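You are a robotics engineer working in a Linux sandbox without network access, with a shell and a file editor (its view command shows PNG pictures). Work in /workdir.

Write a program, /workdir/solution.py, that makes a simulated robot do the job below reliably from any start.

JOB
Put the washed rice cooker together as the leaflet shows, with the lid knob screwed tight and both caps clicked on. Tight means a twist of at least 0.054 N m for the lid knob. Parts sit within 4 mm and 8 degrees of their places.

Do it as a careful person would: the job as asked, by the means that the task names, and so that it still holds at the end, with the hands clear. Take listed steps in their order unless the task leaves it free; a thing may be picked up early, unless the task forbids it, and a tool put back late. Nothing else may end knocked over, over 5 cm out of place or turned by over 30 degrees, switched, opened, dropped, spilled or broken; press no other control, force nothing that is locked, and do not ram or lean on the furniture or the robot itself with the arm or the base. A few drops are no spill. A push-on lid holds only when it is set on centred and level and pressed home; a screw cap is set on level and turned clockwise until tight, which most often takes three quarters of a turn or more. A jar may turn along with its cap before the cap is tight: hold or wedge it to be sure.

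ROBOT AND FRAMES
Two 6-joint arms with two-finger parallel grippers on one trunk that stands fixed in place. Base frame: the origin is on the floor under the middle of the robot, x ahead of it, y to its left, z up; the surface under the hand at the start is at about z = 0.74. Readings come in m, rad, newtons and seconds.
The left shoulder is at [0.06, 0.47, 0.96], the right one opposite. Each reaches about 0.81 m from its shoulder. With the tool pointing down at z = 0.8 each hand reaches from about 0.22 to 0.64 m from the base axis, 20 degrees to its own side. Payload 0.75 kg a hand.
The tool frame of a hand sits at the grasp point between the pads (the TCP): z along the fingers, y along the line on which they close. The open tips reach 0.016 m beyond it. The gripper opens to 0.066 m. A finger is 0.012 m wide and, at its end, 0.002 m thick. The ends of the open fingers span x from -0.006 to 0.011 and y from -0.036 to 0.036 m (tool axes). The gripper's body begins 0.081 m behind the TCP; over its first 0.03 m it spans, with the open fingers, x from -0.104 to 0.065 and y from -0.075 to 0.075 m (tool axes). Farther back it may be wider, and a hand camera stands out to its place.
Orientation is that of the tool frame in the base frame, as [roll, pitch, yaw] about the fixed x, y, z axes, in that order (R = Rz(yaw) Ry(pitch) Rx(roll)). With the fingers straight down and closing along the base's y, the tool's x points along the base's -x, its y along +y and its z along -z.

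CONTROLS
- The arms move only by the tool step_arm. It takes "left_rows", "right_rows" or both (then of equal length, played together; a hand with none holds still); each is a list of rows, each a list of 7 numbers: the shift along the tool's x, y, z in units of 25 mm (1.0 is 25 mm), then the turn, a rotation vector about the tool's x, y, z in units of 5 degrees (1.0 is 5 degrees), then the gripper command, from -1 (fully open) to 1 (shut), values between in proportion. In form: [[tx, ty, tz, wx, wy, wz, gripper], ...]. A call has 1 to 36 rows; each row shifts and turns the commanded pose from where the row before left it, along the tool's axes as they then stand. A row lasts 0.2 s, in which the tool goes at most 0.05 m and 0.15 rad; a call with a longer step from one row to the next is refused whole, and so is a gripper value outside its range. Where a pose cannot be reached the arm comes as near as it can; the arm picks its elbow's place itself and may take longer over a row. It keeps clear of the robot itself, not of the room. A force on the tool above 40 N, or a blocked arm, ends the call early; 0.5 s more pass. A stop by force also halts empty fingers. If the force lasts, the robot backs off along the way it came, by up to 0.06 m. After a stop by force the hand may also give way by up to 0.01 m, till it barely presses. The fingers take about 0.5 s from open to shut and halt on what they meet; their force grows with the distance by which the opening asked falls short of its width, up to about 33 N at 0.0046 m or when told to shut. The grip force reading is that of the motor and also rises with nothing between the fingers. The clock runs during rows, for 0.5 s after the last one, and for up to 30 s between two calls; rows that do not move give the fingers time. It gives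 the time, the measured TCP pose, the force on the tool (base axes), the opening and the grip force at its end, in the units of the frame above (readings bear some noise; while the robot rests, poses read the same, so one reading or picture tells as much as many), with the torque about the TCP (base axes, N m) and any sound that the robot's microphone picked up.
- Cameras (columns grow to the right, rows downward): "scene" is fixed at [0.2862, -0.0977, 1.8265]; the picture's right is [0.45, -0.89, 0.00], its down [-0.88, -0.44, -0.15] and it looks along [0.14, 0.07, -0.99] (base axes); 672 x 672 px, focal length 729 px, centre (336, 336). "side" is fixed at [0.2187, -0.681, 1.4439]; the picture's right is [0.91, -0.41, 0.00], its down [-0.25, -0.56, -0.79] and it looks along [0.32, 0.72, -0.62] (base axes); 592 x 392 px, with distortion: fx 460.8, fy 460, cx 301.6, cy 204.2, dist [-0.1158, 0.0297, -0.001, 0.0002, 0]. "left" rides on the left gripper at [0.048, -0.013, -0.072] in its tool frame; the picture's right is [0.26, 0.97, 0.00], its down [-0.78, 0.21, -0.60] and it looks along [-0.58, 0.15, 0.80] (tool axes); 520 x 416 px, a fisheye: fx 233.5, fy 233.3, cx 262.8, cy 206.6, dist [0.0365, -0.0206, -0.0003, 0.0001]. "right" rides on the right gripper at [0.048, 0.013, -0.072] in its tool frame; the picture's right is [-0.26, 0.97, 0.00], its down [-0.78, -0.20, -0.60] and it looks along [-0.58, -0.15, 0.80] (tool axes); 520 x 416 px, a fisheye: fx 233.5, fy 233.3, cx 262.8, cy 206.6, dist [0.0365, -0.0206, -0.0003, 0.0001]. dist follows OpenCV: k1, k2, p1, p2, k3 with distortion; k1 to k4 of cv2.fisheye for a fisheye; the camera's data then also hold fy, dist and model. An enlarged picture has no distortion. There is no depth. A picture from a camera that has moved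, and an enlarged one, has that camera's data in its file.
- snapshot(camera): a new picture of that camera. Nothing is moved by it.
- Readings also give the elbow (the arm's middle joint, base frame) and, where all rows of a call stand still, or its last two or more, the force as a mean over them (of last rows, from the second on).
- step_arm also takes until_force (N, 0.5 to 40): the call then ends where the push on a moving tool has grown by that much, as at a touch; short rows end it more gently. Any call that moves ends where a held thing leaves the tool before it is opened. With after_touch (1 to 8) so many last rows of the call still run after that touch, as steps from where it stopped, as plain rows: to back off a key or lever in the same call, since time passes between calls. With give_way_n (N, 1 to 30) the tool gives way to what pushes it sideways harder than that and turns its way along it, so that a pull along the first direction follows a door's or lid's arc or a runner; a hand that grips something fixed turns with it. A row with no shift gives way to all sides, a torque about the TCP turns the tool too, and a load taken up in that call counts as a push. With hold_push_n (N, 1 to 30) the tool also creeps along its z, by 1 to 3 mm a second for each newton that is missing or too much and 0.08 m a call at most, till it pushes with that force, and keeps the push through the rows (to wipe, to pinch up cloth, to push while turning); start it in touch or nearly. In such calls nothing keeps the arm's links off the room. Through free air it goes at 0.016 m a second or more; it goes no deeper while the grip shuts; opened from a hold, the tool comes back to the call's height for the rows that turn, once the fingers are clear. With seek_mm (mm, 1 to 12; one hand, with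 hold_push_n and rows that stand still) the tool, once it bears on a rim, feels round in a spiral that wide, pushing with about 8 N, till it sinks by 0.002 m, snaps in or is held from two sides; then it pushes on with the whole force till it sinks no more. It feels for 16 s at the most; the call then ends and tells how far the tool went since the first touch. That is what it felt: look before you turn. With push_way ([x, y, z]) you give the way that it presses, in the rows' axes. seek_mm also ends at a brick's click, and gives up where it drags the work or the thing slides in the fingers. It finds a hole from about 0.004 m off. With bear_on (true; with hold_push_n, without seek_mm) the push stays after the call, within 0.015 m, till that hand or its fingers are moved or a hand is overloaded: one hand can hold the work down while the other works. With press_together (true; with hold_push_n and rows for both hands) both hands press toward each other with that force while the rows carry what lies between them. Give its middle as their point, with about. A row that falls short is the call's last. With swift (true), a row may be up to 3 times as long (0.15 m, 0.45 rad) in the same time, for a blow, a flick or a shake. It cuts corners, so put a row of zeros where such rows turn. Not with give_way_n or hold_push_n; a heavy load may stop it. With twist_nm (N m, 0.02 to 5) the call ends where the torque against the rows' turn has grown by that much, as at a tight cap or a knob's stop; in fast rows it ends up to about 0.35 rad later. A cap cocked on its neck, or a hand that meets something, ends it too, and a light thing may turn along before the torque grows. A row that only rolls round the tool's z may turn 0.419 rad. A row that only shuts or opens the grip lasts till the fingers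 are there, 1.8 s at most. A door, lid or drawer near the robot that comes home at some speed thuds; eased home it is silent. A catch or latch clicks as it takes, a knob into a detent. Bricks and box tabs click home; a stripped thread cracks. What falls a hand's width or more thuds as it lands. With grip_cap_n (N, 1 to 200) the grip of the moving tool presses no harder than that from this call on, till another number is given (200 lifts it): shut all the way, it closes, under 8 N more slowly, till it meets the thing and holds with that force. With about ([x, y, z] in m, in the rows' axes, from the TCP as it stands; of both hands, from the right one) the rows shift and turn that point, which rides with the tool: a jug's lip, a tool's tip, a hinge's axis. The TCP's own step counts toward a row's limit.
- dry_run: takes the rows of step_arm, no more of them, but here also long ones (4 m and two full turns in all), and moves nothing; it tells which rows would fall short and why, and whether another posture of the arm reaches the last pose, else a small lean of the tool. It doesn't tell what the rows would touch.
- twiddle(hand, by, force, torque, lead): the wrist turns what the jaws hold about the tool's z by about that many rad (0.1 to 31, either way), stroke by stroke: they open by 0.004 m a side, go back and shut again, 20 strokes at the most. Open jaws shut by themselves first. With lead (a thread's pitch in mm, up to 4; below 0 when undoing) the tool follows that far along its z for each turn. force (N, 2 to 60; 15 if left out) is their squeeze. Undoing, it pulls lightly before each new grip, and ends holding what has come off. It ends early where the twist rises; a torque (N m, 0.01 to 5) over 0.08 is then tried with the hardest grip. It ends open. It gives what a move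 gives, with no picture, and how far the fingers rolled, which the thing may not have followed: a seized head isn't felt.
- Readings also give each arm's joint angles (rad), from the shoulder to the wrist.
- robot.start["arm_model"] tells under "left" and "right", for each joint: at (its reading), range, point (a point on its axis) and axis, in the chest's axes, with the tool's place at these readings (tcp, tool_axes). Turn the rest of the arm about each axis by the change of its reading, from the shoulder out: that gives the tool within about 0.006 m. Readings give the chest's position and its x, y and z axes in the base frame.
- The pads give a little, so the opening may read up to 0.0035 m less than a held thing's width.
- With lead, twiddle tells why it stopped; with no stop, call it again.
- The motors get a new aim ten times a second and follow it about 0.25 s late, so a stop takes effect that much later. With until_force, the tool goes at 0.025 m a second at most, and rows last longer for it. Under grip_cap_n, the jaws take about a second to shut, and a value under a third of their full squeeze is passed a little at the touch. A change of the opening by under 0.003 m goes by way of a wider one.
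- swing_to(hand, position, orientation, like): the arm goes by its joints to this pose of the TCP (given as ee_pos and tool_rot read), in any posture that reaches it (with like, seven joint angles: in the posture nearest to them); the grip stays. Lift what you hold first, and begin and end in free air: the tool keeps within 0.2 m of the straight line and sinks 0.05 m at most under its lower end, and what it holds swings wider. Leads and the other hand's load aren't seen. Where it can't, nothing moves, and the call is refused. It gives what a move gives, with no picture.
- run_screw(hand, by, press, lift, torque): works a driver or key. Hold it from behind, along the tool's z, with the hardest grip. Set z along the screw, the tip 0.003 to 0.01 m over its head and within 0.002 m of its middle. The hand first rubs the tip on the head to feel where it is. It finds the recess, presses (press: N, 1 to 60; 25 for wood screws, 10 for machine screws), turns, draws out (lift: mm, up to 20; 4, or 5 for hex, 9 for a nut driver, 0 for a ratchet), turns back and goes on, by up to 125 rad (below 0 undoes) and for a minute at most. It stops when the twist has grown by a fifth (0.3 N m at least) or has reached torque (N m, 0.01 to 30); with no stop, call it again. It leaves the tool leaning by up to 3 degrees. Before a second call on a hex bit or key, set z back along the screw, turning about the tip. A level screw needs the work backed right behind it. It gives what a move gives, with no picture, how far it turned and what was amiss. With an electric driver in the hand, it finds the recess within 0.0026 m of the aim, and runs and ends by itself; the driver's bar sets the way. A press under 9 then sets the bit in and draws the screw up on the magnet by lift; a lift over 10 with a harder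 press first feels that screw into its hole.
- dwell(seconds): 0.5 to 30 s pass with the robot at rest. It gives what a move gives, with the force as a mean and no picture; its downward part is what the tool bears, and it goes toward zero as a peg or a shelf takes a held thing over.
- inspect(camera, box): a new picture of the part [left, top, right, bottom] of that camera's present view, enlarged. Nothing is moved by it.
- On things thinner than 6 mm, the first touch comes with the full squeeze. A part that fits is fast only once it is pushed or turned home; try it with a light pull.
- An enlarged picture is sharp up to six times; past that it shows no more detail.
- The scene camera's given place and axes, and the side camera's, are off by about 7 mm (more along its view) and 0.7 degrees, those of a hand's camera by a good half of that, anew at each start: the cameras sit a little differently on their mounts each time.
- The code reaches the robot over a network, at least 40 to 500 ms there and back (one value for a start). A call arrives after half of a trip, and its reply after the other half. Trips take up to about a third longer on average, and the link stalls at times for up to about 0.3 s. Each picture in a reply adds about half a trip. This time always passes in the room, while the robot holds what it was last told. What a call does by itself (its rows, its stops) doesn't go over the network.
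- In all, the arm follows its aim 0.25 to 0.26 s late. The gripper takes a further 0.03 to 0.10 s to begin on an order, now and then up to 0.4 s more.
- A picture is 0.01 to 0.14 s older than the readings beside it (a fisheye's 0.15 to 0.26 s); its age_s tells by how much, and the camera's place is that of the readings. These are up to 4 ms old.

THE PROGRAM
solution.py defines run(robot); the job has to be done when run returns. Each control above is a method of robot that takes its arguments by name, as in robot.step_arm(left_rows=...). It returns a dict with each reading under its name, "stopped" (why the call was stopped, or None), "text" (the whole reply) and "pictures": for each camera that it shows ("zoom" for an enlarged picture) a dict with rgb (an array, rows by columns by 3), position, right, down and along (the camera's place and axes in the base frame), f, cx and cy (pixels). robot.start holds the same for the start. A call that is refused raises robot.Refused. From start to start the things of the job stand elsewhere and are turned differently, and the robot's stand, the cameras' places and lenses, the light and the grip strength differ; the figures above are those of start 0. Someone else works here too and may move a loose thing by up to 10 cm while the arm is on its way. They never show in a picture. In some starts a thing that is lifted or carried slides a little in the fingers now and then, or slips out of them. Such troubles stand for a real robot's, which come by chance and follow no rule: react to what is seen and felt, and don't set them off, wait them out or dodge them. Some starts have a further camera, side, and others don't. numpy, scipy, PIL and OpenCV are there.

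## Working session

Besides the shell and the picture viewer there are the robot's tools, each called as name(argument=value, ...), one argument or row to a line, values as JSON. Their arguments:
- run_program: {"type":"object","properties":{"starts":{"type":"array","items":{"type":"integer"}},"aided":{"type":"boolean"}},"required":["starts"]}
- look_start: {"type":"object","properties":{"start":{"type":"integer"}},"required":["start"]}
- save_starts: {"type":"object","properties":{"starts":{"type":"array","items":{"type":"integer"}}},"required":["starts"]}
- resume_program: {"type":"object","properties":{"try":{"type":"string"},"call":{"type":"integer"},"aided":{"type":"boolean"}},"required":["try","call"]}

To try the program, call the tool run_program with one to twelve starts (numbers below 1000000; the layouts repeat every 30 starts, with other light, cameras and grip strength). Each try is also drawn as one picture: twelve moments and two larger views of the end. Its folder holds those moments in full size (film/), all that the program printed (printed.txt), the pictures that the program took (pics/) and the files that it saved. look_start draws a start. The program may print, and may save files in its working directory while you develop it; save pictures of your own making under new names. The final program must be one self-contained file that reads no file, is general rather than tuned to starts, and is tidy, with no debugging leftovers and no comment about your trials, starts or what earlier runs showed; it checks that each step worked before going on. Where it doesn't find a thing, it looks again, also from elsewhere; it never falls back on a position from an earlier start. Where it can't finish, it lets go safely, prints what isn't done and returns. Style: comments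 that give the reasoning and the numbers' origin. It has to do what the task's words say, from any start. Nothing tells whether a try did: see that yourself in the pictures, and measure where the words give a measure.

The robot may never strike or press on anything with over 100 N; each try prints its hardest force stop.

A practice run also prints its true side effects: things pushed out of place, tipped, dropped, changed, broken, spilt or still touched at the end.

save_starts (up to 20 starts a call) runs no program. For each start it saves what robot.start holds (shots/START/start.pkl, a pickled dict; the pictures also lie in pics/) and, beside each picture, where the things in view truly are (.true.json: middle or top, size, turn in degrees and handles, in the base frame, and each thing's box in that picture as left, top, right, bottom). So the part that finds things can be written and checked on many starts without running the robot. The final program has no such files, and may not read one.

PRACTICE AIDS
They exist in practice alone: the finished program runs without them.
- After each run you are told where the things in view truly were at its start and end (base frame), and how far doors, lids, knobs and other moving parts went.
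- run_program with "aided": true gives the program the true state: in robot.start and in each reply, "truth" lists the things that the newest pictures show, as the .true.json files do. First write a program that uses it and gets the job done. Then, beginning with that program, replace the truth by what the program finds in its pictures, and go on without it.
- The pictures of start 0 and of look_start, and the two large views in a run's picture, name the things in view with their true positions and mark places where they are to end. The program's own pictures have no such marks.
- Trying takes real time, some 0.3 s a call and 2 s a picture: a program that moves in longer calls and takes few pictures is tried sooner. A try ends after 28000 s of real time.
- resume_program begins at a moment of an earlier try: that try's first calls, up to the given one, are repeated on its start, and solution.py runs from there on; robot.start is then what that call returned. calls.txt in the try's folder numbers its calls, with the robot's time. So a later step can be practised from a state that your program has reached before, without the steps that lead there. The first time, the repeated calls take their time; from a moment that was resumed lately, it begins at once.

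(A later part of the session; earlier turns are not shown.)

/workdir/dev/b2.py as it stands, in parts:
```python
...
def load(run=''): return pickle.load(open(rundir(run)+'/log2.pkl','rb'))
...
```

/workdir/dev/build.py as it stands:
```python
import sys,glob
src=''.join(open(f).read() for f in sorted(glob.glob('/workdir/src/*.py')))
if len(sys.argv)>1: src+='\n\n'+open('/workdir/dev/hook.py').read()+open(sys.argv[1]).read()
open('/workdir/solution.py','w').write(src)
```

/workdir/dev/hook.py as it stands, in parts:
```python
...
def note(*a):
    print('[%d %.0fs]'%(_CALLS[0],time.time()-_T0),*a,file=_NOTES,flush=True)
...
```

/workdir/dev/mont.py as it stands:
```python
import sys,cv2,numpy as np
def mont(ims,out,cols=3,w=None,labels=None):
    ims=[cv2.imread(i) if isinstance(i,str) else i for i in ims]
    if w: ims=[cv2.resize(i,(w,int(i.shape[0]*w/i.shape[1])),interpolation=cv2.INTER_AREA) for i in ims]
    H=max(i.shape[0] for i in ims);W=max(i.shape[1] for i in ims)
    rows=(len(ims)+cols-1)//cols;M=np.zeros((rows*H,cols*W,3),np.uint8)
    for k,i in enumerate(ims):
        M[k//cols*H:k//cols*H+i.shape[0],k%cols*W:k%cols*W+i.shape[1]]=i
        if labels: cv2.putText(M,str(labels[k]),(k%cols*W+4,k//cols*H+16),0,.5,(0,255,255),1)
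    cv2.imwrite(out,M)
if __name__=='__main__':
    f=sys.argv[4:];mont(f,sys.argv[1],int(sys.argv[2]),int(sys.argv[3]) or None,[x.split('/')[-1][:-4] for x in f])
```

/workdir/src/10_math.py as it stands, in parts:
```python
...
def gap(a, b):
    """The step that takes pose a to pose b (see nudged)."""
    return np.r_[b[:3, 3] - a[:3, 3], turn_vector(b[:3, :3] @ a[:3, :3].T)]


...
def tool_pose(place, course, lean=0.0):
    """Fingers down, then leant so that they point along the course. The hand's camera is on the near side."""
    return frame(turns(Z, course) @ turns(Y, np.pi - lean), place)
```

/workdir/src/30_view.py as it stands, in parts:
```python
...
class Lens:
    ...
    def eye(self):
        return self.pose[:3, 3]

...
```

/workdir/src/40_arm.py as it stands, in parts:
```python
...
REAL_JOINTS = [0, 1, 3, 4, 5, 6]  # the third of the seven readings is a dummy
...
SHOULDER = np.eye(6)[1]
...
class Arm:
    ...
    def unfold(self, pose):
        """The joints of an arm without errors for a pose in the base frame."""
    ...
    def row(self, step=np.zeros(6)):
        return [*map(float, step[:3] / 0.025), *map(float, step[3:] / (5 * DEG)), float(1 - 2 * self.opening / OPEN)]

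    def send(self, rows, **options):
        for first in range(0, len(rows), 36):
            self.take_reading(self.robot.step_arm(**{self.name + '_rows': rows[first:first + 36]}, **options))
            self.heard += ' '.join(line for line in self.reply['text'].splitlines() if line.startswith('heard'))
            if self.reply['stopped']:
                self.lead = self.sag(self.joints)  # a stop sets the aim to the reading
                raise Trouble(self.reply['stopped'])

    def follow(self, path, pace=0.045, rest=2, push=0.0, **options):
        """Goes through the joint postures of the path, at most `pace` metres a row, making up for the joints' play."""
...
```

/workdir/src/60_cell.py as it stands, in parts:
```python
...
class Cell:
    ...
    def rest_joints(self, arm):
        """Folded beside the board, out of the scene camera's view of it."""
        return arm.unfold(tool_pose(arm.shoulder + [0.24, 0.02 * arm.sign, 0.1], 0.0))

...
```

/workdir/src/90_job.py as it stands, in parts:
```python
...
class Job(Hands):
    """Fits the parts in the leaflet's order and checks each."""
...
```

```bash
cd /workdir && sed 's/^\[[0-9]* [0-9]*s\] //' runs/029_start2/notes.txt | awk '{gsub(/\[/,"");gsub(/\]/,""); if($1=="aim") printf "%3.0f%4.0f%4.0f%4.0f%4.0f |%5.1f%5.1f%6.1f%5.1f%6.1f%5.1f |%4.0f%4.0f%4.0f%4.0f%4.0f%4.0f\n",$2,$3,$4,$6,$7,$9,$10,$11,$12,$13,$14,$16,$17,$18,$19,$20,$21; else print}' | head -75; python3 - <<'E'
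exec(open('/workdir/dev/b2.py').read())
L=[e for e in load('029_start2') if e['kind']=='step_arm']
for e in L[3:9]: print(e['reply']['left_ee_pos'],e['reply']['left_tool_rot'],e['reply']['left_joint angles'])
E
```

```text
  0   0   0   0   0 |  0.3 -0.5   1.0 -0.8  -2.4  0.0 |  -0   1   0  -0  -1  -2
  0   0   0   0   0 |  0.0  1.3  -2.3  1.5  -0.9 -2.1 |  -0   3  -2  -0  -1  -2
  0   0   0   0   0 |  0.9 -0.3   0.7 -1.4  -4.5  0.9 |  -0   3  -2  -0  -1  -2
  0   0   0   0   0 |  1.0  1.2  -2.7 -1.6  -2.6  1.3 |  -0   3  -4  -0  -1  -2
joint 2
  0   0   3   0   0 |  1.1  1.2  14.1  0.3 -19.9  0.4 |  -0   3  12  -0 -20  -2
  0   0   6   0   0 |  0.3  2.2  15.6  4.6 -19.1 -1.7 |  -0   3  17   2 -20  -2
  0   0   9   0   0 |  0.9  0.0  19.8 -0.5 -11.4  0.5 |   2   3  17  -1 -10   0
  0   0  12   0   0 |  1.2 -0.5  21.3 -1.3 -14.2  0.5 |   2   3  17  -1 -11   0
  0   0  15   0   0 |  1.9  0.2  25.5 -3.5 -20.2  3.1 |   2   3  22  -1 -18   0
  0   0  18   0   0 |  1.4  0.5  43.9 -1.9 -31.5  1.2 |   2   3  40  -1 -29   0
  0   0  21   0   0 |  1.7  1.4  46.7 -4.7 -29.0  1.4 |   2   3  47  -3 -29   0
  0   0  24   0   0 |  1.7  0.7  49.5 -2.2 -26.0  3.0 |   2   3  47  -0 -25   0
  0   0  21   0   0 |  1.5  1.8  46.3 -1.7 -18.6  2.7 |   2   3  47  -0 -20   0
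  0   0  18   0   0 |  1.3  0.8  46.5 -0.1 -25.4  0.9 |   2   3  45  -0 -24   0
  0   0  15   0   0 |  1.6  0.8  42.5 -1.2 -23.4  1.6 |   2   3  40  -1 -22   0
  0   0  12   0   0 |  1.4  2.9  30.4 -3.2 -15.5  1.0 |   2   3  33  -3 -18   0
  0   0   9   0   0 |  1.2  1.1  30.8  0.5 -18.2 -0.8 |   2   3  28  -0 -17   0
  0   0   6   0   0 |  1.8  1.8  24.2 -2.4 -13.5  3.1 |   2   3  24  -0 -13   0
  0   0   3   0   0 |  1.5  1.8  21.8  0.4 -13.9  2.2 |   2   3  21  -0 -13   0
  0   0   0   0   0 |  1.3  1.9  24.1  1.9 -27.0  0.0 |   2   3  22   2 -27   0
  0   0  -3   0   0 |  1.8  2.0  23.5 -1.6 -24.6  1.4 |   2   3  22  -0 -24   0
  0   0  -6   0   0 |  2.0  1.3  10.1 -1.6 -15.6  1.0 |   2   5   8  -0 -15   0
  0   0  -9   0   0 |  1.8  1.5   9.5 -1.4 -15.1  0.8 |   2   5   7  -1 -15   0
  0   0 -12   0   0 |  1.8  2.6  -0.3  2.3 -11.2  1.1 |   2   5   0   4 -11   0
  0   0 -15   0   0 |  2.0  3.3  -7.9  1.4  -8.6  2.5 |   2   5  -7   4 -10   0
  0   0 -18   0   0 |  1.4  1.9  -5.2  2.3 -14.9  0.5 |   2   5  -7   4 -15  -2
  0   0 -15   0   0 |  1.2  2.7   1.5  4.4 -20.4 -1.5 |   2   5   1   2 -22  -2
  0   0 -12   0   0 |  1.9  2.8   2.2  1.4 -21.0  0.8 |   2   5   3   2 -22  -2
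  0   0  -9   0   0 |  1.7  2.5   4.9  1.8 -23.3  0.2 |   2   5   3   2 -22  -2
  0   0  -6   0   0 |  2.2  2.2  22.0  0.2 -31.4  1.4 |   2   5  21   2 -31  -2
  0   0  -3   0   0 |  1.6  1.5  23.2  0.3 -23.5 -1.3 |   2   5  21  -0 -20  -2
  0   0   0   0   0 |  1.5  1.9  22.6  0.8 -24.8 -0.5 |   2   5  21  -0 -22  -2
  0   0   3   0   0 |  1.4  1.7  31.3 -0.1 -30.1  0.3 |   2   3  29  -0 -29  -2
  0   0   6   0   0 |  1.1  1.9  22.8  1.8 -17.6 -1.4 |   2   5  21  -0 -17  -2
  0   0   9   0   0 |  1.2  2.3  22.9  0.4 -20.1 -0.4 |   2   5  22  -0 -20  -2
  0   0  12   0   0 |  0.8  0.9  37.2  0.9 -29.6 -1.8 |   2   3  33  -0 -27  -2
joint 4
  0   0  12   3   0 |  1.3  1.0  37.4 -0.5 -25.3 -0.8 |  -0   5  33  -0 -22  -2
  0   0  12   6   0 |  1.3  1.1  36.6 -0.6 -24.6 -0.7 |  -0   5  33  -0 -22  -2
  0   0  12   9   0 |  1.0  2.3  34.9  0.1 -22.2 -0.8 |   2   3  33  -1 -22  -2
  0   0  12  12   0 |  0.6  0.5  39.4  2.2 -25.7 -4.3 |   2   3  34  -1 -22  -2
  0   0  12  15   0 |  1.4  1.7  33.2 -3.0  -8.1 -0.5 |   2   5  31  -3  -6  -2
  0   0  12  18   0 |  1.6  0.8  37.3 -4.9  -9.1  1.1 |   2   5  33  -5  -6   0
  0   0  12  15   0 |  1.7  1.2  36.6 -5.1  -8.8  1.3 |   2   5  33  -5  -6   0
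  0   0  12  12   0 |  1.7  0.9  35.6 -0.7  -8.7  0.3 |   2   5  33  -1  -6   0
  0   0  12   9   0 |  2.2  1.8  32.2 -3.0  -6.5  3.7 |   2   5  31  -1  -6   0
  0   0  12   6   0 |  1.1  2.4  15.0  0.8   3.0 -1.0 |   2   5  14  -1   4   0
  0   0  12   3   0 |  1.2  4.1  16.5 -0.5  -7.8  0.5 |   2   5  19  -1 -10   0
  0   0  12   0   0 |  1.7  3.7  17.3 -2.1  -8.1  1.7 |   2   5  19  -1 -10   0
  0   0  12  -3   0 |  1.5  2.7  21.1 -2.1 -20.0  0.1 |   2   5  19  -3 -18   0
  0   0  12  -6   0 |  1.7  3.0  20.8 -2.2 -20.0  0.2 |   2   5  19  -3 -18   0
  0   0  12  -9   0 |  2.1  2.6  32.7  0.9 -33.7  2.8 |   2   5  31   2 -32   0
  0   0  12 -12   0 |  2.1  2.6  32.7  0.9 -33.7  2.8 |   2   5  31   2 -32   0
  0   0  12  -9   0 |  2.0  2.2  33.1  0.7 -34.6  2.6 |   2   5  29   2 -32   0
  0   0  12  -6   0 |  1.8  3.7  28.9  1.0 -24.1  1.7 |   2   5  29   2 -25   0
  0   0  12  -3   0 |  1.7  4.2  27.6  1.0 -23.3  1.7 |   2   5  29   2 -25   0
  0   0  12   0   0 |  1.9  3.6  24.8  0.7 -14.5  1.6 |   2   5  26   2 -17   0
  0   0  12   3   0 |  2.1  1.8  29.0  0.3 -18.7  1.3 |   2   5  24   2 -17   0
  0   0  12   6   0 |  1.8  1.3  30.1  0.8 -18.4  1.0 |   2   5  24   2 -15   0
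joint 0
  1   0  12   6   0 |  1.7  1.8  28.8  0.8 -17.6  1.0 |   2   5  24  -0 -15   0
  2   0  12   6   0 |  1.3  3.6  26.9  0.9 -14.9 -0.2 |   2   5  26  -0 -15   0
  3   0  12   6   0 |  2.3  2.8  29.3 -2.3 -16.2  2.3 |   2   5  26  -1 -15   0
  4   0  12   6   0 |  4.9  0.5  34.4 -5.6 -18.9  6.1 |   4   5  28  -3 -15   4
  5   0  12   6   0 |  4.4  1.9  31.6 -2.0 -17.4 -1.8 |   4   5  28  -3 -17  -2
  6   0  12   6   0 |  4.6  1.7  32.6 -2.2 -18.2 -1.6 |   6   5  29  -3 -17  -2
  7   0  12   6   0 |  5.8  2.1  35.8 -2.4 -21.5 -2.3 |   6   5  33  -3 -20  -2
  8   0  12   6   0 |  7.9  2.6  35.1 -2.2 -21.6 -1.6 |   9   5  33  -3 -20  -2
  7   0  12   6   0 |  8.2  2.6  33.9 -2.5 -20.5 -1.1 |   9   5  31  -3 -20  -2
  6   0  12   6   0 |  8.3  3.1  32.8 -2.6 -19.8 -0.9 |   9   5  31  -3 -20  -2
  5   0  12   6   0 |  8.4  1.8  29.1  2.3 -11.1 -1.2 |   9   5  24   2  -8  -2
  4   0  12   6   0 |  7.5  1.9  28.1  4.2 -10.3 -3.0 |   7   5  24   4  -8  -2
  3   0  12   6   0 |  6.0  2.2  27.5  3.8 -10.1 -2.4 |   6   5  24   5  -8  -6
  2   0  12   6   0 |  4.9  2.3  27.5  7.2 -10.6 -5.3 |   6   5  24   7  -8  -6
[0.5706, 0.0174, 1.0319] [-2.827, 0.712, 2.793] [0.703, 0.74, 0.0, 0.716, 0.094, 0.925, 0.209]
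[0.5707, 0.0171, 1.032] [-2.826, 0.712, 2.792] [0.703, 0.742, 0.0, 0.714, 0.094, 0.925, 0.209]
[0.5707, 0.017, 1.0322] [-2.826, 0.714, 2.794] [0.703, 0.742, 0.0, 0.714, 0.094, 0.925, 0.209]
[0.5708, 0.0168, 1.0324] [-2.826, 0.714, 2.794] [0.703, 0.742, 0.0, 0.712, 0.094, 0.925, 0.209]
[0.5712, 0.0163, 1.0275] [-2.824, 0.714, 2.796] [0.703, 0.742, 0.0, 0.728, 0.094, 0.906, 0.209]
[0.5709, 0.0163, 1.0261] [-2.822, 0.71, 2.796] [0.703, 0.742, 0.0, 0.733, 0.096, 0.906, 0.209]
```

```bash
cd /workdir && cat > exp/e14.py <<'E'
def experiment(robot):
    c=Job(robot);a=c.arms[0]
    for b in c.arms: b.follow([c.rest_joints(b)])
    np.set_printoptions(formatter={'float':lambda v:'%6.1f'%v})
    q0=a.unfold(tool_pose(np.array([0.42,0.47,0.98]),0.0,0.2))
    a.follow([q0-0.03*SHOULDER,q0]);ref=a.read_pose.copy();tot=np.zeros(6)
    def step(d,rest=1):
        nonlocal tot
        R=ref[:3,:3].T;a.send([a.row(np.r_[R@d[:3],R@d[3:]])]+[a.row()]*rest);tot=tot+d
        note('aim',tot*1e3,'q',gap(ref,a.read_pose)*1e3,'raw',(np.array(a.reply['left_joint angles'])[REAL_JOINTS]-q0)*1e3)
    for j,d,ns in ((5,1e-3,(36,36)),(1,2e-4,(30,30)),(4,1e-3,(30,))):
        note('axis',j)
        for s,n in zip((1,-1,1),ns):
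            for k in range(n): step(np.eye(6)[j]*d*s)
E
python3 dev/build.py exp/e14.py
```

```text
(no output)
```

run_program(
  starts=[2],
  aided=true,
)

```text
start 2: the program ran to its end; ended at 165 s after 165 calls; force stops 0; side effects: none; picture: runs/030_start2/film.png
truly, at the start (base frame, m): inner pot middle [0.586, 0.279, 0.789], turned -90.0 degrees; steam basket middle [0.419, 0.279, 0.768], turned -90.0 degrees; cooker lid middle [0.542, -0.163, 0.769], turned -35.0 degrees; drip cup middle [0.413, -0.013, 0.769], turned -124.0 degrees; paddle holder middle [0.392, -0.063, 0.771], turned -93.0 degrees; rice paddle middle [0.406, -0.222, 0.824], turned -90.0 degrees; lid knob middle [0.324, -0.158, 0.757], turned 102.0 degrees; vent cap middle [0.414, -0.189, 0.757], turned -32.0 degrees; switch cap middle [0.356, 0.08, 0.757], turned 114.0 degrees; walnut board middle [0.501, 0.054, 0.761], turned -90.0 degrees; rice cooker middle [0.551, 0.065, 0.802], turned -90.0 degrees; tamari flask middle [0.366, -0.355, 0.756], turned -87.0 degrees; mirin flask middle [0.441, -0.355, 0.756], turned -94.0 degrees
truly, at the end (base frame, m): inner pot middle [0.586, 0.279, 0.789], turned -90.0 degrees; steam basket middle [0.419, 0.279, 0.768], turned -90.0 degrees; cooker lid middle [0.542, -0.163, 0.769], turned -35.0 degrees; drip cup middle [0.413, -0.013, 0.769], turned -124.0 degrees; paddle holder middle [0.392, -0.063, 0.771], turned -93.0 degrees; rice paddle middle [0.406, -0.222, 0.824], turned -90.0 degrees; lid knob middle [0.324, -0.158, 0.757], turned 102.0 degrees; vent cap middle [0.414, -0.189, 0.757], turned -32.0 degrees; switch cap middle [0.356, 0.08, 0.757], turned 114.0 degrees; dinner tray middle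 [0.444, 0.534, 0.749], turned -90.0 degrees; blue napkin middle [0.644, 0.504, 0.761], its own corners [[0.591, 0.618, 0.741], [0.635, 0.514, 0.741], [0.685, 0.408, 0.741], [0.689, 0.56, 0.742]], 21% lying open; tamari flask middle [0.366, -0.355, 0.756], turned -87.0 degrees; brown carton left bottom flap middle [0.386, -0.525, 0.748], turned to 0.0 degrees (shut 90.0, open 0.0); brown carton front bottom flap middle [0.382, -0.555, 0.742], turned to 0.0 degrees (shut 90.0, open 0.0); mirin flask middle [0.441, -0.355, 0.756], turned -94.0 degrees; brown carton left wall middle [0.466, -0.525, 0.748], turned to 2.0 degrees (shut 90.0, open 0.0)
truly, parts that move: brown carton left bottom flap turns from 90 (shut) to 0 (open) degrees: 0 at the start, 0 to 0 on the way, 0 at the end; brown carton front bottom flap turns from 90 (shut) to 0 (open) degrees: 0 at the start, 0 to 0 on the way, 0 at the end; brown carton left wall turns from 90 (shut) to 0 (open) degrees: 2 at the start, 2 to 2 on the way, 2 at the end
```

```bash
cd /workdir && sed 's/^\[[0-9]* [0-9]*s\] //' runs/030_start2/notes.txt | awk '{gsub(/\[/,"");gsub(/\]/,""); if($1=="aim") printf "%3.1f %2.0f %2.0f|%4.0f%4.0f%4.0f%4.0f%4.0f%4.0f\n",$3,$6,$7,$16,$17,$18,$19,$20,$21; else print}' | pr -4 -t -w 160 -l 200 | expand
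```

```text
axis 5                                  0.0  0 30|   3   7  -3 -10  -0  38      2.2  0  0|  -3   8  -3  -5  -4  -2      1.6  0  0|  -5  10  -1  -3  -6  -3
0.0  0  1|   0  -7   9   2  -6  -5      0.0  0 29|   3   7  -3 -10  -0  38      2.4  0  0|  -3   8  -3  -5  -4  -2      1.4  0  0|  -3  10  -3  -3  -4  -3
0.0  0  2|   0  -2   9   2  -7  -3      0.0  0 28|   3   7  -3 -10  -2  38      2.6  0  0|  -3   8  -3  -5  -4  -2      1.2  0  0|  -3  10  -3  -3  -4  -2
0.0  0  3|   0  -2   9   2  -7  -3      0.0  0 27|   3   7  -3 -10  -2  38      2.8  0  0|  -3   8  -3  -5  -4  -2      1.0  0  0|  -3  10  -3  -3  -4  -2
0.0  0  4|   0   0   7   2  -7  -3      0.0  0 26|   3   7  -3 -10  -2  38      3.0  0  0|  -3   8  -3  -5  -4  -2      0.8  0  0|  -3  10  -3  -3  -6   0
0.0  0  5|   0   0   7   2  -7  -3      0.0  0 25|   3   7  -3 -10  -0  38      3.2  0  0|  -3   8  -3  -5  -4  -3      0.6  0  0|  -3  10  -3  -3  -6   0
0.0  0  6|   0   0   7  -2  -7   5      0.0  0 24|   3   7  -3 -10  -2  38      3.4  0  0|  -3   8  -3  -5  -4  -3      0.4  0  0|  -2  10  -3  -3  -6   0
0.0  0  7|   0   0   6  -2  -7   5      0.0  0 23|   3   7  -3 -10  -0  37      3.6  0  0|  -5   8  -3  -5  -4  -3      0.2  0  0|   0  10  -3  -3  -6   3
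0.0  0  8|   0   0   6  -2  -7   5      0.0  0 22|   3   7  -3 -10  -0  37      3.8  0  0|  -7   8  -3  -5  -4  -5      -0.0  0  0|   0  10  -3  -3  -6   3
0.0  0  9|   0   0   4  -2  -7   5      0.0  0 21|   3   7  -3 -10  -0  37      4.0  0  0|  -7   8  -3  -5  -4  -5      axis 4
0.0  0 10|   0   1   4  -2  -7   5      0.0  0 20|   3   7  -3 -10  -0  33      4.2  0  0|  -9   8  -1  -5  -4  -9      -0.0  1  0|   2  10  -3  -3  -6   5
0.0  0 11|   0   1   4  -2  -7   7      0.0  0 19|   3   7  -3 -10  -0  33      4.4  0  0|  -9   8  -1  -5  -4  -9      -0.0  2  0|   2  10  -3  -3  -4   5
0.0  0 12|   0   1   4  -2  -7   7      0.0  0 18|   3   7  -3  -5  -2  21      4.6  0  0|  -9   8  -1  -5  -4  -9      -0.0  3  0|   2  10  -3  -3  -4   5
0.0  0 13|   0   1   4  -2  -7   7      0.0  0 17|   3   7  -3  -5  -4  21      4.8  0  0| -10   8  -1  -3  -6 -10      -0.0  4  0|   2  10  -3  -3  -4   5
0.0  0 14|   0   1   2  -5  -7  17      0.0  0 16|   3   7  -3  -5  -4  21      5.0  0  0| -10   8  -1  -3  -6 -10      -0.0  5  0|   2  10  -3  -5  -4   5
0.0  0 15|   0   1   2  -5  -7  17      0.0  0 15|   3   7  -3  -5  -4  21      5.2  0  0| -10   8  -1  -3  -6 -10      -0.0  6  0|   2  10  -3  -2   1   5
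0.0  0 16|   2   1   2  -5  -7  19      0.0  0 14|   2   7  -3  -5  -4  21      5.4  0  0| -12   8  -1  -3  -6 -10      -0.0  7  0|   0  10  -3   0   5   2
0.0  0 17|   2   1   2  -5  -7  17      0.0  0 13|   2   7  -3  -5  -7  21      5.6  0  0| -12   8  -3  -3  -4 -10      -0.0  8  0|   0  10  -5   0   5   2
0.0  0 18|   2   1   2  -5  -7  19      0.0  0 12|   2   7  -1  -5  -7  14      5.8  0  0| -12   8  -3  -3  -4 -12      -0.0  9  0|   0  10  -5   0   5   2
0.0  0 19|   2   1   2  -5  -7  19      0.0  0 11|   2   7  -1  -5  -7  14      6.0  0  0| -12   8  -3  -3  -4 -12      -0.0 10  0|   0  10  -5   0   5   2
0.0  0 20|   2   1   2  -5  -7  19      0.0  0 10|   2   7  -1  -5  -7  14      5.8  0  0| -12   8  -3  -3  -4 -12      -0.0 11  0|   0  10  -5   0   5   2
0.0  0 21|   2   1   2  -5  -7  19      0.0  0  9|   2   7  -3  -5  -7  14      5.6  0  0| -12   8  -3  -3  -4 -12      -0.0 12  0|   0  10  -5   0   5   2
0.0  0 22|   2   3   1  -5  -4  21      0.0  0  8|   2   8  -3  -5  -6  14      5.4  0  0| -12  10  -3  -3  -4 -12      -0.0 13  0|   0  10  -6   0   5   2
0.0  0 23|   2   3   1  -5  -4  21      0.0  0  7|   2   8  -3  -5  -6  14      5.2  0  0| -12  10  -3  -3  -4 -12      -0.0 14  0|   0  10  -6  -2   7   2
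0.0  0 24|   2   3   1  -5  -4  21      0.0  0  6|   2   8  -3  -5  -6  14      5.0  0  0| -12  10  -3  -3  -4 -12      -0.0 15  0|   0  10  -6  -2   7   2
0.0  0 25|   2   3  -1  -3  -0  21      0.0  0  5|   2   8  -3  -5  -6  14      4.8  0  0| -12  10  -3  -3  -4 -12      -0.0 16  0|   0  10  -6  -2   7   2
0.0  0 26|   2   3  -1  -3   1  21      0.0  0  4|   2   8  -3  -5  -6  10      4.6  0  0| -12  10  -3  -3  -4 -12      -0.0 17  0|   0  12  -6  -2   7   2
0.0  0 27|   2   3  -3  -3   1  21      0.0  0  3|   2   8  -3  -5  -6   7      4.4  0  0| -14  10  -3  -3  -4 -12      -0.0 18  0|   0  12 -10  -2  21   2
0.0  0 28|   2   3  -3  -7   1  31      0.0  0  2|   2   8  -3  -5  -6   7      4.2  0  0| -14  10  -3  -3  -4 -12      -0.0 19  0|   0  14 -13  -2  24   2
0.0  0 29|   2   3  -3  -7   1  31      0.0  0  1|   2   8  -3  -5  -6   7      4.0  0  0| -14  10  -1  -3  -4 -12      -0.0 20  0|   0  14 -13  -2  24   2
0.0  0 30|   2   3  -3  -7   1  31      0.0  0  0|   2   8  -1  -5  -6   7      3.8  0  0| -14  10  -3  -3  -4 -12      -0.0 21  0|   0  14 -15  -2  24   2
0.0  0 31|   2   5  -3  -7   1  31      axis 1                                  3.6  0  0| -14  10  -3  -3  -4 -12      -0.0 22  0|   0  14 -15  -2  24   2
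0.0  0 32|   2   5  -3  -7  -0  33      0.2  0  0|   2   8  -1  -5  -6   7      3.4  0  0| -12  10  -3  -3  -4 -12      -0.0 23  0|   0  14 -17  -2  24   2
0.0  0 33|   2   5  -3  -7  -0  31      0.4  0  0|   2   8  -1  -5  -6   7      3.2  0  0| -10  10  -1  -3  -4  -9      -0.0 24  0|   0  14 -17  -2  24   2
0.0  0 34|   2   5  -3  -7  -0  31      0.6  0  0|   2   8  -1  -5  -6   7      3.0  0  0| -10  10  -1  -3  -4  -9      -0.0 25  0|   0  14 -17  -2  24   2
0.0  0 35|   2   5  -3  -9  -0  40      0.8  0  0|   2   8  -1  -5  -6   7      2.8  0  0| -10  10  -1  -3  -4  -9      -0.0 26  0|   0  14 -17  -2  24   2
0.0  0 36|   2   5  -3  -9  -0  42      1.0  0  0|   2   8  -1  -5  -6   7      2.6  0  0|  -9  10  -1  -3  -4  -7      -0.0 27  0|   0  15 -17  -2  24   2
0.0  0 35|   2   5  -3  -9  -0  42      1.2  0  0|   2   8  -1  -5  -6   7      2.4  0  0|  -7  10  -1  -3  -4  -5      -0.0 28  0|   0  15 -17  -2  24   2
0.0  0 34|   2   5  -3  -9  -0  42      1.4  0  0|   0   8  -1  -5  -6   2      2.2  0  0|  -5  10  -1  -3  -4  -3      -0.0 29  0|   0  22 -22  -2  36   2
0.0  0 33|   2   5  -3  -9  -0  42      1.6  0  0|   0   8  -1  -5  -6   2      2.0  0  0|  -5  10  -1  -3  -4  -3      -0.0 30  0|   0  22 -22  -2  36   2
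0.0  0 32|   2   5  -3 -10  -0  42      1.8  0  0|   0   8  -1  -5  -6   2      1.8  0  0|  -5  10  -1  -3  -6  -3      end
0.0  0 31|   2   5  -3 -10  -0  38      2.0  0  0|  -2   8  -3  -5  -4   2
```

```bash
cd /workdir && sed 's/^\[[0-9]* [0-9]*s\] //' runs/030_start2/notes.txt | awk '{gsub(/\[/,"");gsub(/\]/,""); if($1=="aim") printf "%3.1f %2.0f %2.0f|%5.1f%5.1f%5.1f%4.0f%4.0f%4.0f\n",$3,$6,$7,$9,$10,$11,$12,$13,$14; else print}' | pr -4 -t -w 170 -l 200 | expand; python3 - <<'E'
exec(open('/workdir/dev/b2.py').read())
L=[e for e in load('030_start2') if e['kind']=='step_arm']
print(L[10]['reply']['text']);print(L[10]['args'])
E
```

```text
axis 5                                    0.0  0 30|  3.2  1.0 -2.0   2   7  38     2.2  0  0|  4.0  2.4 -3.0   6   5   4     1.6  0  0|  4.0  2.4 -3.5   4   7   5
0.0  0  1|  0.6  0.1 -1.4  -0   2  -0     0.0  0 29|  3.2  1.0 -2.1   2   7  38     2.4  0  0|  3.9  2.4 -3.1   6   7   4     1.4  0  0|  4.0  2.4 -3.4   4   7   5
0.0  0  2|  0.5  0.1 -2.7   1   5   2     0.0  0 28|  3.2  0.8 -2.0   2   7  36     2.6  0  0|  3.9  2.5 -3.1   6   7   4     1.2  0  0|  4.1  2.1 -3.4   4   7   6
0.0  0  3|  0.7  0.2 -2.5   1   3   2     0.0  0 27|  3.2  0.8 -2.0   2   7  36     2.8  0  0|  3.9  2.6 -3.1   6   7   4     1.0  0  0|  4.0  2.0 -3.5   4   7   6
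0.0  0  4|  1.0  0.2 -2.8   1   3   2     0.0  0 26|  3.3  0.7 -2.0   2   7  36     3.0  0  0|  3.9  2.6 -3.2   6   7   4     0.8  0  0|  3.9  2.0 -3.5   4   7   6
0.0  0  5|  1.4  0.2 -2.5   1   3   2     0.0  0 25|  3.3  0.7 -2.0   2   7  36     3.2  0  0|  3.9  2.7 -3.2   6   7   4     0.6  0  0|  4.0  1.9 -3.4   4   7   6
0.0  0  6|  1.6  0.7 -2.6   1   3  10     0.0  0 24|  3.4  0.6 -2.0   2   7  36     3.4  0  0|  3.9  2.8 -3.2   6   7   4     0.4  0  0|  4.0  1.6 -3.4   4   7   6
0.0  0  7|  1.8  0.7 -2.4   1   3  10     0.0  0 23|  3.4  0.6 -2.0   2   7  34     3.6  0  0|  3.9  2.8 -3.2   6   7   4     0.2  0  0|  3.9  1.0 -3.4   4   7   6
0.0  0  8|  2.2  0.8 -2.5   1   2  10     0.0  0 22|  3.4  0.5 -2.0   2   7  34     3.8  0  0|  3.8  3.4 -3.0   6   7   4     -0.0  0  0|  3.9  0.6 -3.4   4   7   6
0.0  0  9|  2.4  0.8 -2.3   1   2  10     0.0  0 21|  3.4  0.4 -2.0   2   7  34     4.0  0  0|  3.8  3.5 -3.0   6   7   4     axis 4
0.0  0 10|  2.6  0.8 -2.2   1   2  10     0.0  0 20|  3.3  0.4 -2.1   4   7  29     4.2  0  0|  3.8  4.2 -3.3   6   7   3     -0.0  1  0|  4.2  0.3 -3.4   4   7   6
0.0  0 11|  2.7  0.8 -2.1   1   2  10     0.0  0 19|  3.3  0.4 -2.1   4   7  29     4.4  0  0|  3.8  4.3 -3.3   6   7   4     -0.0  2  0|  4.2  0.3 -3.4   4   7   6
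0.0  0 12|  2.7  0.7 -2.1   1   2  10     0.0  0 18|  3.8  0.2 -2.5   2   5  20     4.6  0  0|  3.7  4.3 -3.4   6   7   4     -0.0  3  0|  4.2  0.2 -3.3   4   7   6
0.0  0 13|  2.7  0.8 -2.2   1   2  10     0.0  0 17|  3.7  0.2 -2.7   2   5  20     4.8  0  0|  3.8  4.6 -3.4   6   7   4     -0.0  4  0|  4.2  0.3 -3.3   4   7   6
0.0  0 14|  2.7  1.1 -2.1   2   2  20     0.0  0 16|  3.7  0.3 -2.7   2   5  20     5.0  0  0|  3.8  4.6 -3.4   6   7   4     -0.0  5  0|  4.2  0.2 -3.4   4   7   6
0.0  0 15|  2.8  1.2 -2.0   2   2  20     0.0  0 15|  3.8  0.3 -2.7   2   5  20     5.2  0  0|  3.8  4.7 -3.4   6   7   4     -0.0  6  0|  2.7 -0.2 -3.6  -0  14   7
0.0  0 16|  2.8  0.9 -2.0   2   2  20     0.0  0 14|  3.9  0.3 -2.7   2   5  20     5.4  0  0|  3.8  5.1 -3.2   6   7   4     -0.0  7  0|  2.3  0.2 -3.6  -0  16   5
0.0  0 17|  2.9  0.8 -2.0   2   2  20     0.0  0 13|  4.3  0.3 -2.5   2   4  20     5.6  0  0|  3.8  5.2 -3.2   6   7   4     -0.0  8  0|  2.4  0.3 -3.5  -0  16   5
0.0  0 18|  2.9  0.8 -2.0   2   2  20     0.0  0 12|  4.2  0.3 -2.6   2   4  15     5.8  0  0|  3.9  5.5 -3.1   6   7   4     -0.0  9  0|  2.7  0.2 -3.2  -0  16   5
0.0  0 19|  3.0  0.8 -2.0   2   2  20     0.0  0 11|  4.2  0.3 -2.6   2   4  15     6.0  0  0|  4.0  5.5 -3.0   6   7   4     -0.0 10  0|  2.8  0.2 -3.1  -0  16   5
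0.0  0 20|  3.0  0.8 -2.0   2   2  20     0.0  0 10|  4.2  0.3 -2.6   2   4  15     5.8  0  0|  4.0  5.6 -2.9   6   7   4     -0.0 11  0|  2.8  0.3 -3.1  -0  16   5
0.0  0 21|  3.1  0.7 -2.0   2   2  20     0.0  0  9|  4.2  0.4 -2.6   2   4  15     5.6  0  0|  4.0  5.6 -2.9   6   7   4     -0.0 12  0|  2.9  0.3 -3.0  -0  16   5
0.0  0 22|  2.4  0.3 -2.1  -0   5  23     0.0  0  8|  4.2  0.4 -2.6   2   4  15     5.4  0  0|  4.1  5.5 -3.1   6   7   4     -0.0 13  0|  2.9  0.4 -2.9  -0  16   5
0.0  0 23|  2.6  0.4 -2.0  -0   4  23     0.0  0  7|  4.2  0.4 -2.6   2   4  15     5.2  0  0|  4.0  5.4 -3.2   6   7   4     -0.0 14  0|  2.9  0.4 -2.9  -0  16   5
0.0  0 24|  2.7  0.4 -1.9  -0   4  23     0.0  0  6|  4.2  0.4 -2.6   2   4  15     5.0  0  0|  3.9  5.4 -3.3   6   7   4     -0.0 15  0|  3.0  0.4 -2.8  -0  16   5
0.0  0 25|  2.1  0.4 -1.9  -0   7  23     0.0  0  5|  4.2  0.4 -2.6   2   4  15     4.8  0  0|  3.9  5.4 -3.4   6   7   4     -0.0 16  0|  3.1  0.3 -2.8  -0  16   5
0.0  0 26|  2.4  0.4 -1.6  -0   7  23     0.0  0  4|  4.1  0.4 -2.7   4   3  11     4.6  0  0|  3.8  5.4 -3.5   6   7   4     -0.0 17  0|  3.1  0.3 -2.7  -0  16   5
0.0  0 27|  2.7  0.6 -1.3  -0   7  23     0.0  0  3|  4.1  0.4 -2.7   4   3   8     4.4  0  0|  3.8  5.4 -3.5   6   7   4     -0.0 18  0|  1.1  0.4 -2.9   0  28   5
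0.0  0 28|  2.8  1.0 -1.3   1   7  33     0.0  0  2|  4.1  0.4 -2.7   4   5   8     4.2  0  0|  3.8  5.5 -3.6   6   7   4     -0.0 19  0|  1.4  0.4 -2.2   0  28   5
0.0  0 29|  2.8  0.9 -1.3   1   7  33     0.0  0  1|  4.1  0.4 -2.7   4   5   8     4.0  0  0|  3.7  5.5 -3.6   6   7   4     -0.0 20  0|  1.7  0.5 -2.0   0  28   5
0.0  0 30|  2.9  0.9 -1.3   1   7  32     0.0  0  0|  4.1  0.4 -2.8   4   5   8     3.8  0  0|  3.8  5.5 -3.5   6   7   4     -0.0 21  0|  1.9  0.5 -1.8   0  28   5
0.0  0 31|  2.9  0.8 -1.4   1   7  32     axis 1                                    3.6  0  0|  3.8  5.4 -3.5   6   7   4     -0.0 22  0|  2.1  0.5 -1.6   1  26   5
0.0  0 32|  2.9  0.8 -1.5   1   7  32     0.2  0  0|  4.0  0.4 -2.9   4   5   8     3.4  0  0|  3.8  5.3 -3.5   6   7   4     -0.0 23  0|  2.3  0.6 -1.4   1  26   5
0.0  0 33|  3.0  0.8 -1.5   1   7  32     0.4  0  0|  4.0  0.5 -2.9   4   5   8     3.2  0  0|  3.6  4.7 -3.3   6   7   4     -0.0 24  0|  2.4  0.6 -1.3   1  26   5
0.0  0 34|  3.0  0.8 -1.5   1   7  32     0.6  0  0|  4.0  0.5 -2.9   4   5   8     3.0  0  0|  3.5  4.6 -3.4   6   9   5     -0.0 25  0|  2.5  0.6 -1.3   1  26   5
0.0  0 35|  3.0  1.3 -1.6   1   7  40     0.8  0  0|  4.0  0.5 -2.9   4   5   8     2.8  0  0|  3.5  4.5 -3.5   6   9   5     -0.0 26  0|  2.5  0.6 -1.4   1  26   5
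0.0  0 36|  3.1  1.3 -1.6   1   7  40     1.0  0  0|  4.0  0.5 -3.0   4   5   8     2.6  0  0|  3.7  3.7 -3.6   4   9   5     -0.0 27  0|  2.6  0.6 -1.5   1  26   5
0.0  0 35|  3.1  1.2 -1.6   1   7  40     1.2  0  0|  4.1  0.6 -3.2   4   5   8     2.4  0  0|  3.8  3.4 -3.5   4   7   5     -0.0 28  0|  2.6  0.6 -1.5   2  26   6
0.0  0 34|  3.2  1.2 -1.7   1   7  40     1.4  0  0|  3.9  1.1 -3.0   6   5   4     2.2  0  0|  3.9  2.5 -3.5   4   7   6     -0.0 29  0|  1.9  0.7 -2.9   1  40   5
0.0  0 33|  3.2  1.2 -1.7   1   7  40     1.6  0  0|  4.0  1.2 -3.0   6   5   4     2.0  0  0|  3.9  2.5 -3.6   4   7   5     -0.0 30  0|  2.1  0.7 -2.7   1  40   5
0.0  0 32|  3.2  1.1 -1.8   1   7  40     1.8  0  0|  3.9  1.3 -2.9   6   7   4     1.8  0  0|  3.9  2.4 -3.6   4   7   5     end
0.0  0 31|  3.2  1.1 -1.9   2   7  38     2.0  0  0|  4.0  1.3 -2.8   6   5   4
time: 17.4
left_ee_pos: [0.4199, 0.4706, 0.9785]
left_tool_rot: [-3.142, 0.204, -3.135]
left_contact_force: [-4.9, -0.2, -1.8]
left_ft_torque: [-0.03, -0.13, -0.02]
left_width: 0.0659
left_grasp_force: 0.0
left_joint angles: [0.0, -0.087, 0.0, 1.962, -0.002, 1.065, 0.005]
left_elbow: [0.0929, 0.47, 1.2643]
right_ee_pos: [0.2984, -0.4494, 1.0537]
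right_tool_rot: [3.138, -0.007, -3.138]
right_contact_force: [2.8, 0.2, 1.1]
right_ft_torque: [-0.01, 0.13, 0.03]
right_width: 0.0659
right_grasp_force: 0.1
right_joint angles: [0.082, -0.391, 0.0, 1.984, 0.005, 1.555, 0.079]
right_elbow: [0.0011, -0.4749, 1.2601]
left joints allow a turn about the tool's z of: [2.967, -2.967]
chest position: [-0.0001, -0.0, 0.9599]
chest axes: [[1.0, 0.0, 0.0], [0.0, 1.0, 0.0], [0.0, 0.0, 1.0]]
{'left_rows': [[0.0, 0.0, 0.0, -0.0023439258662378017, -4.569153289424007e-06, -0.011216873212125085, -1.0], [0.0, 0.0, 0.0, 0.0, 0.0, 0.0, -1.0]]}
```

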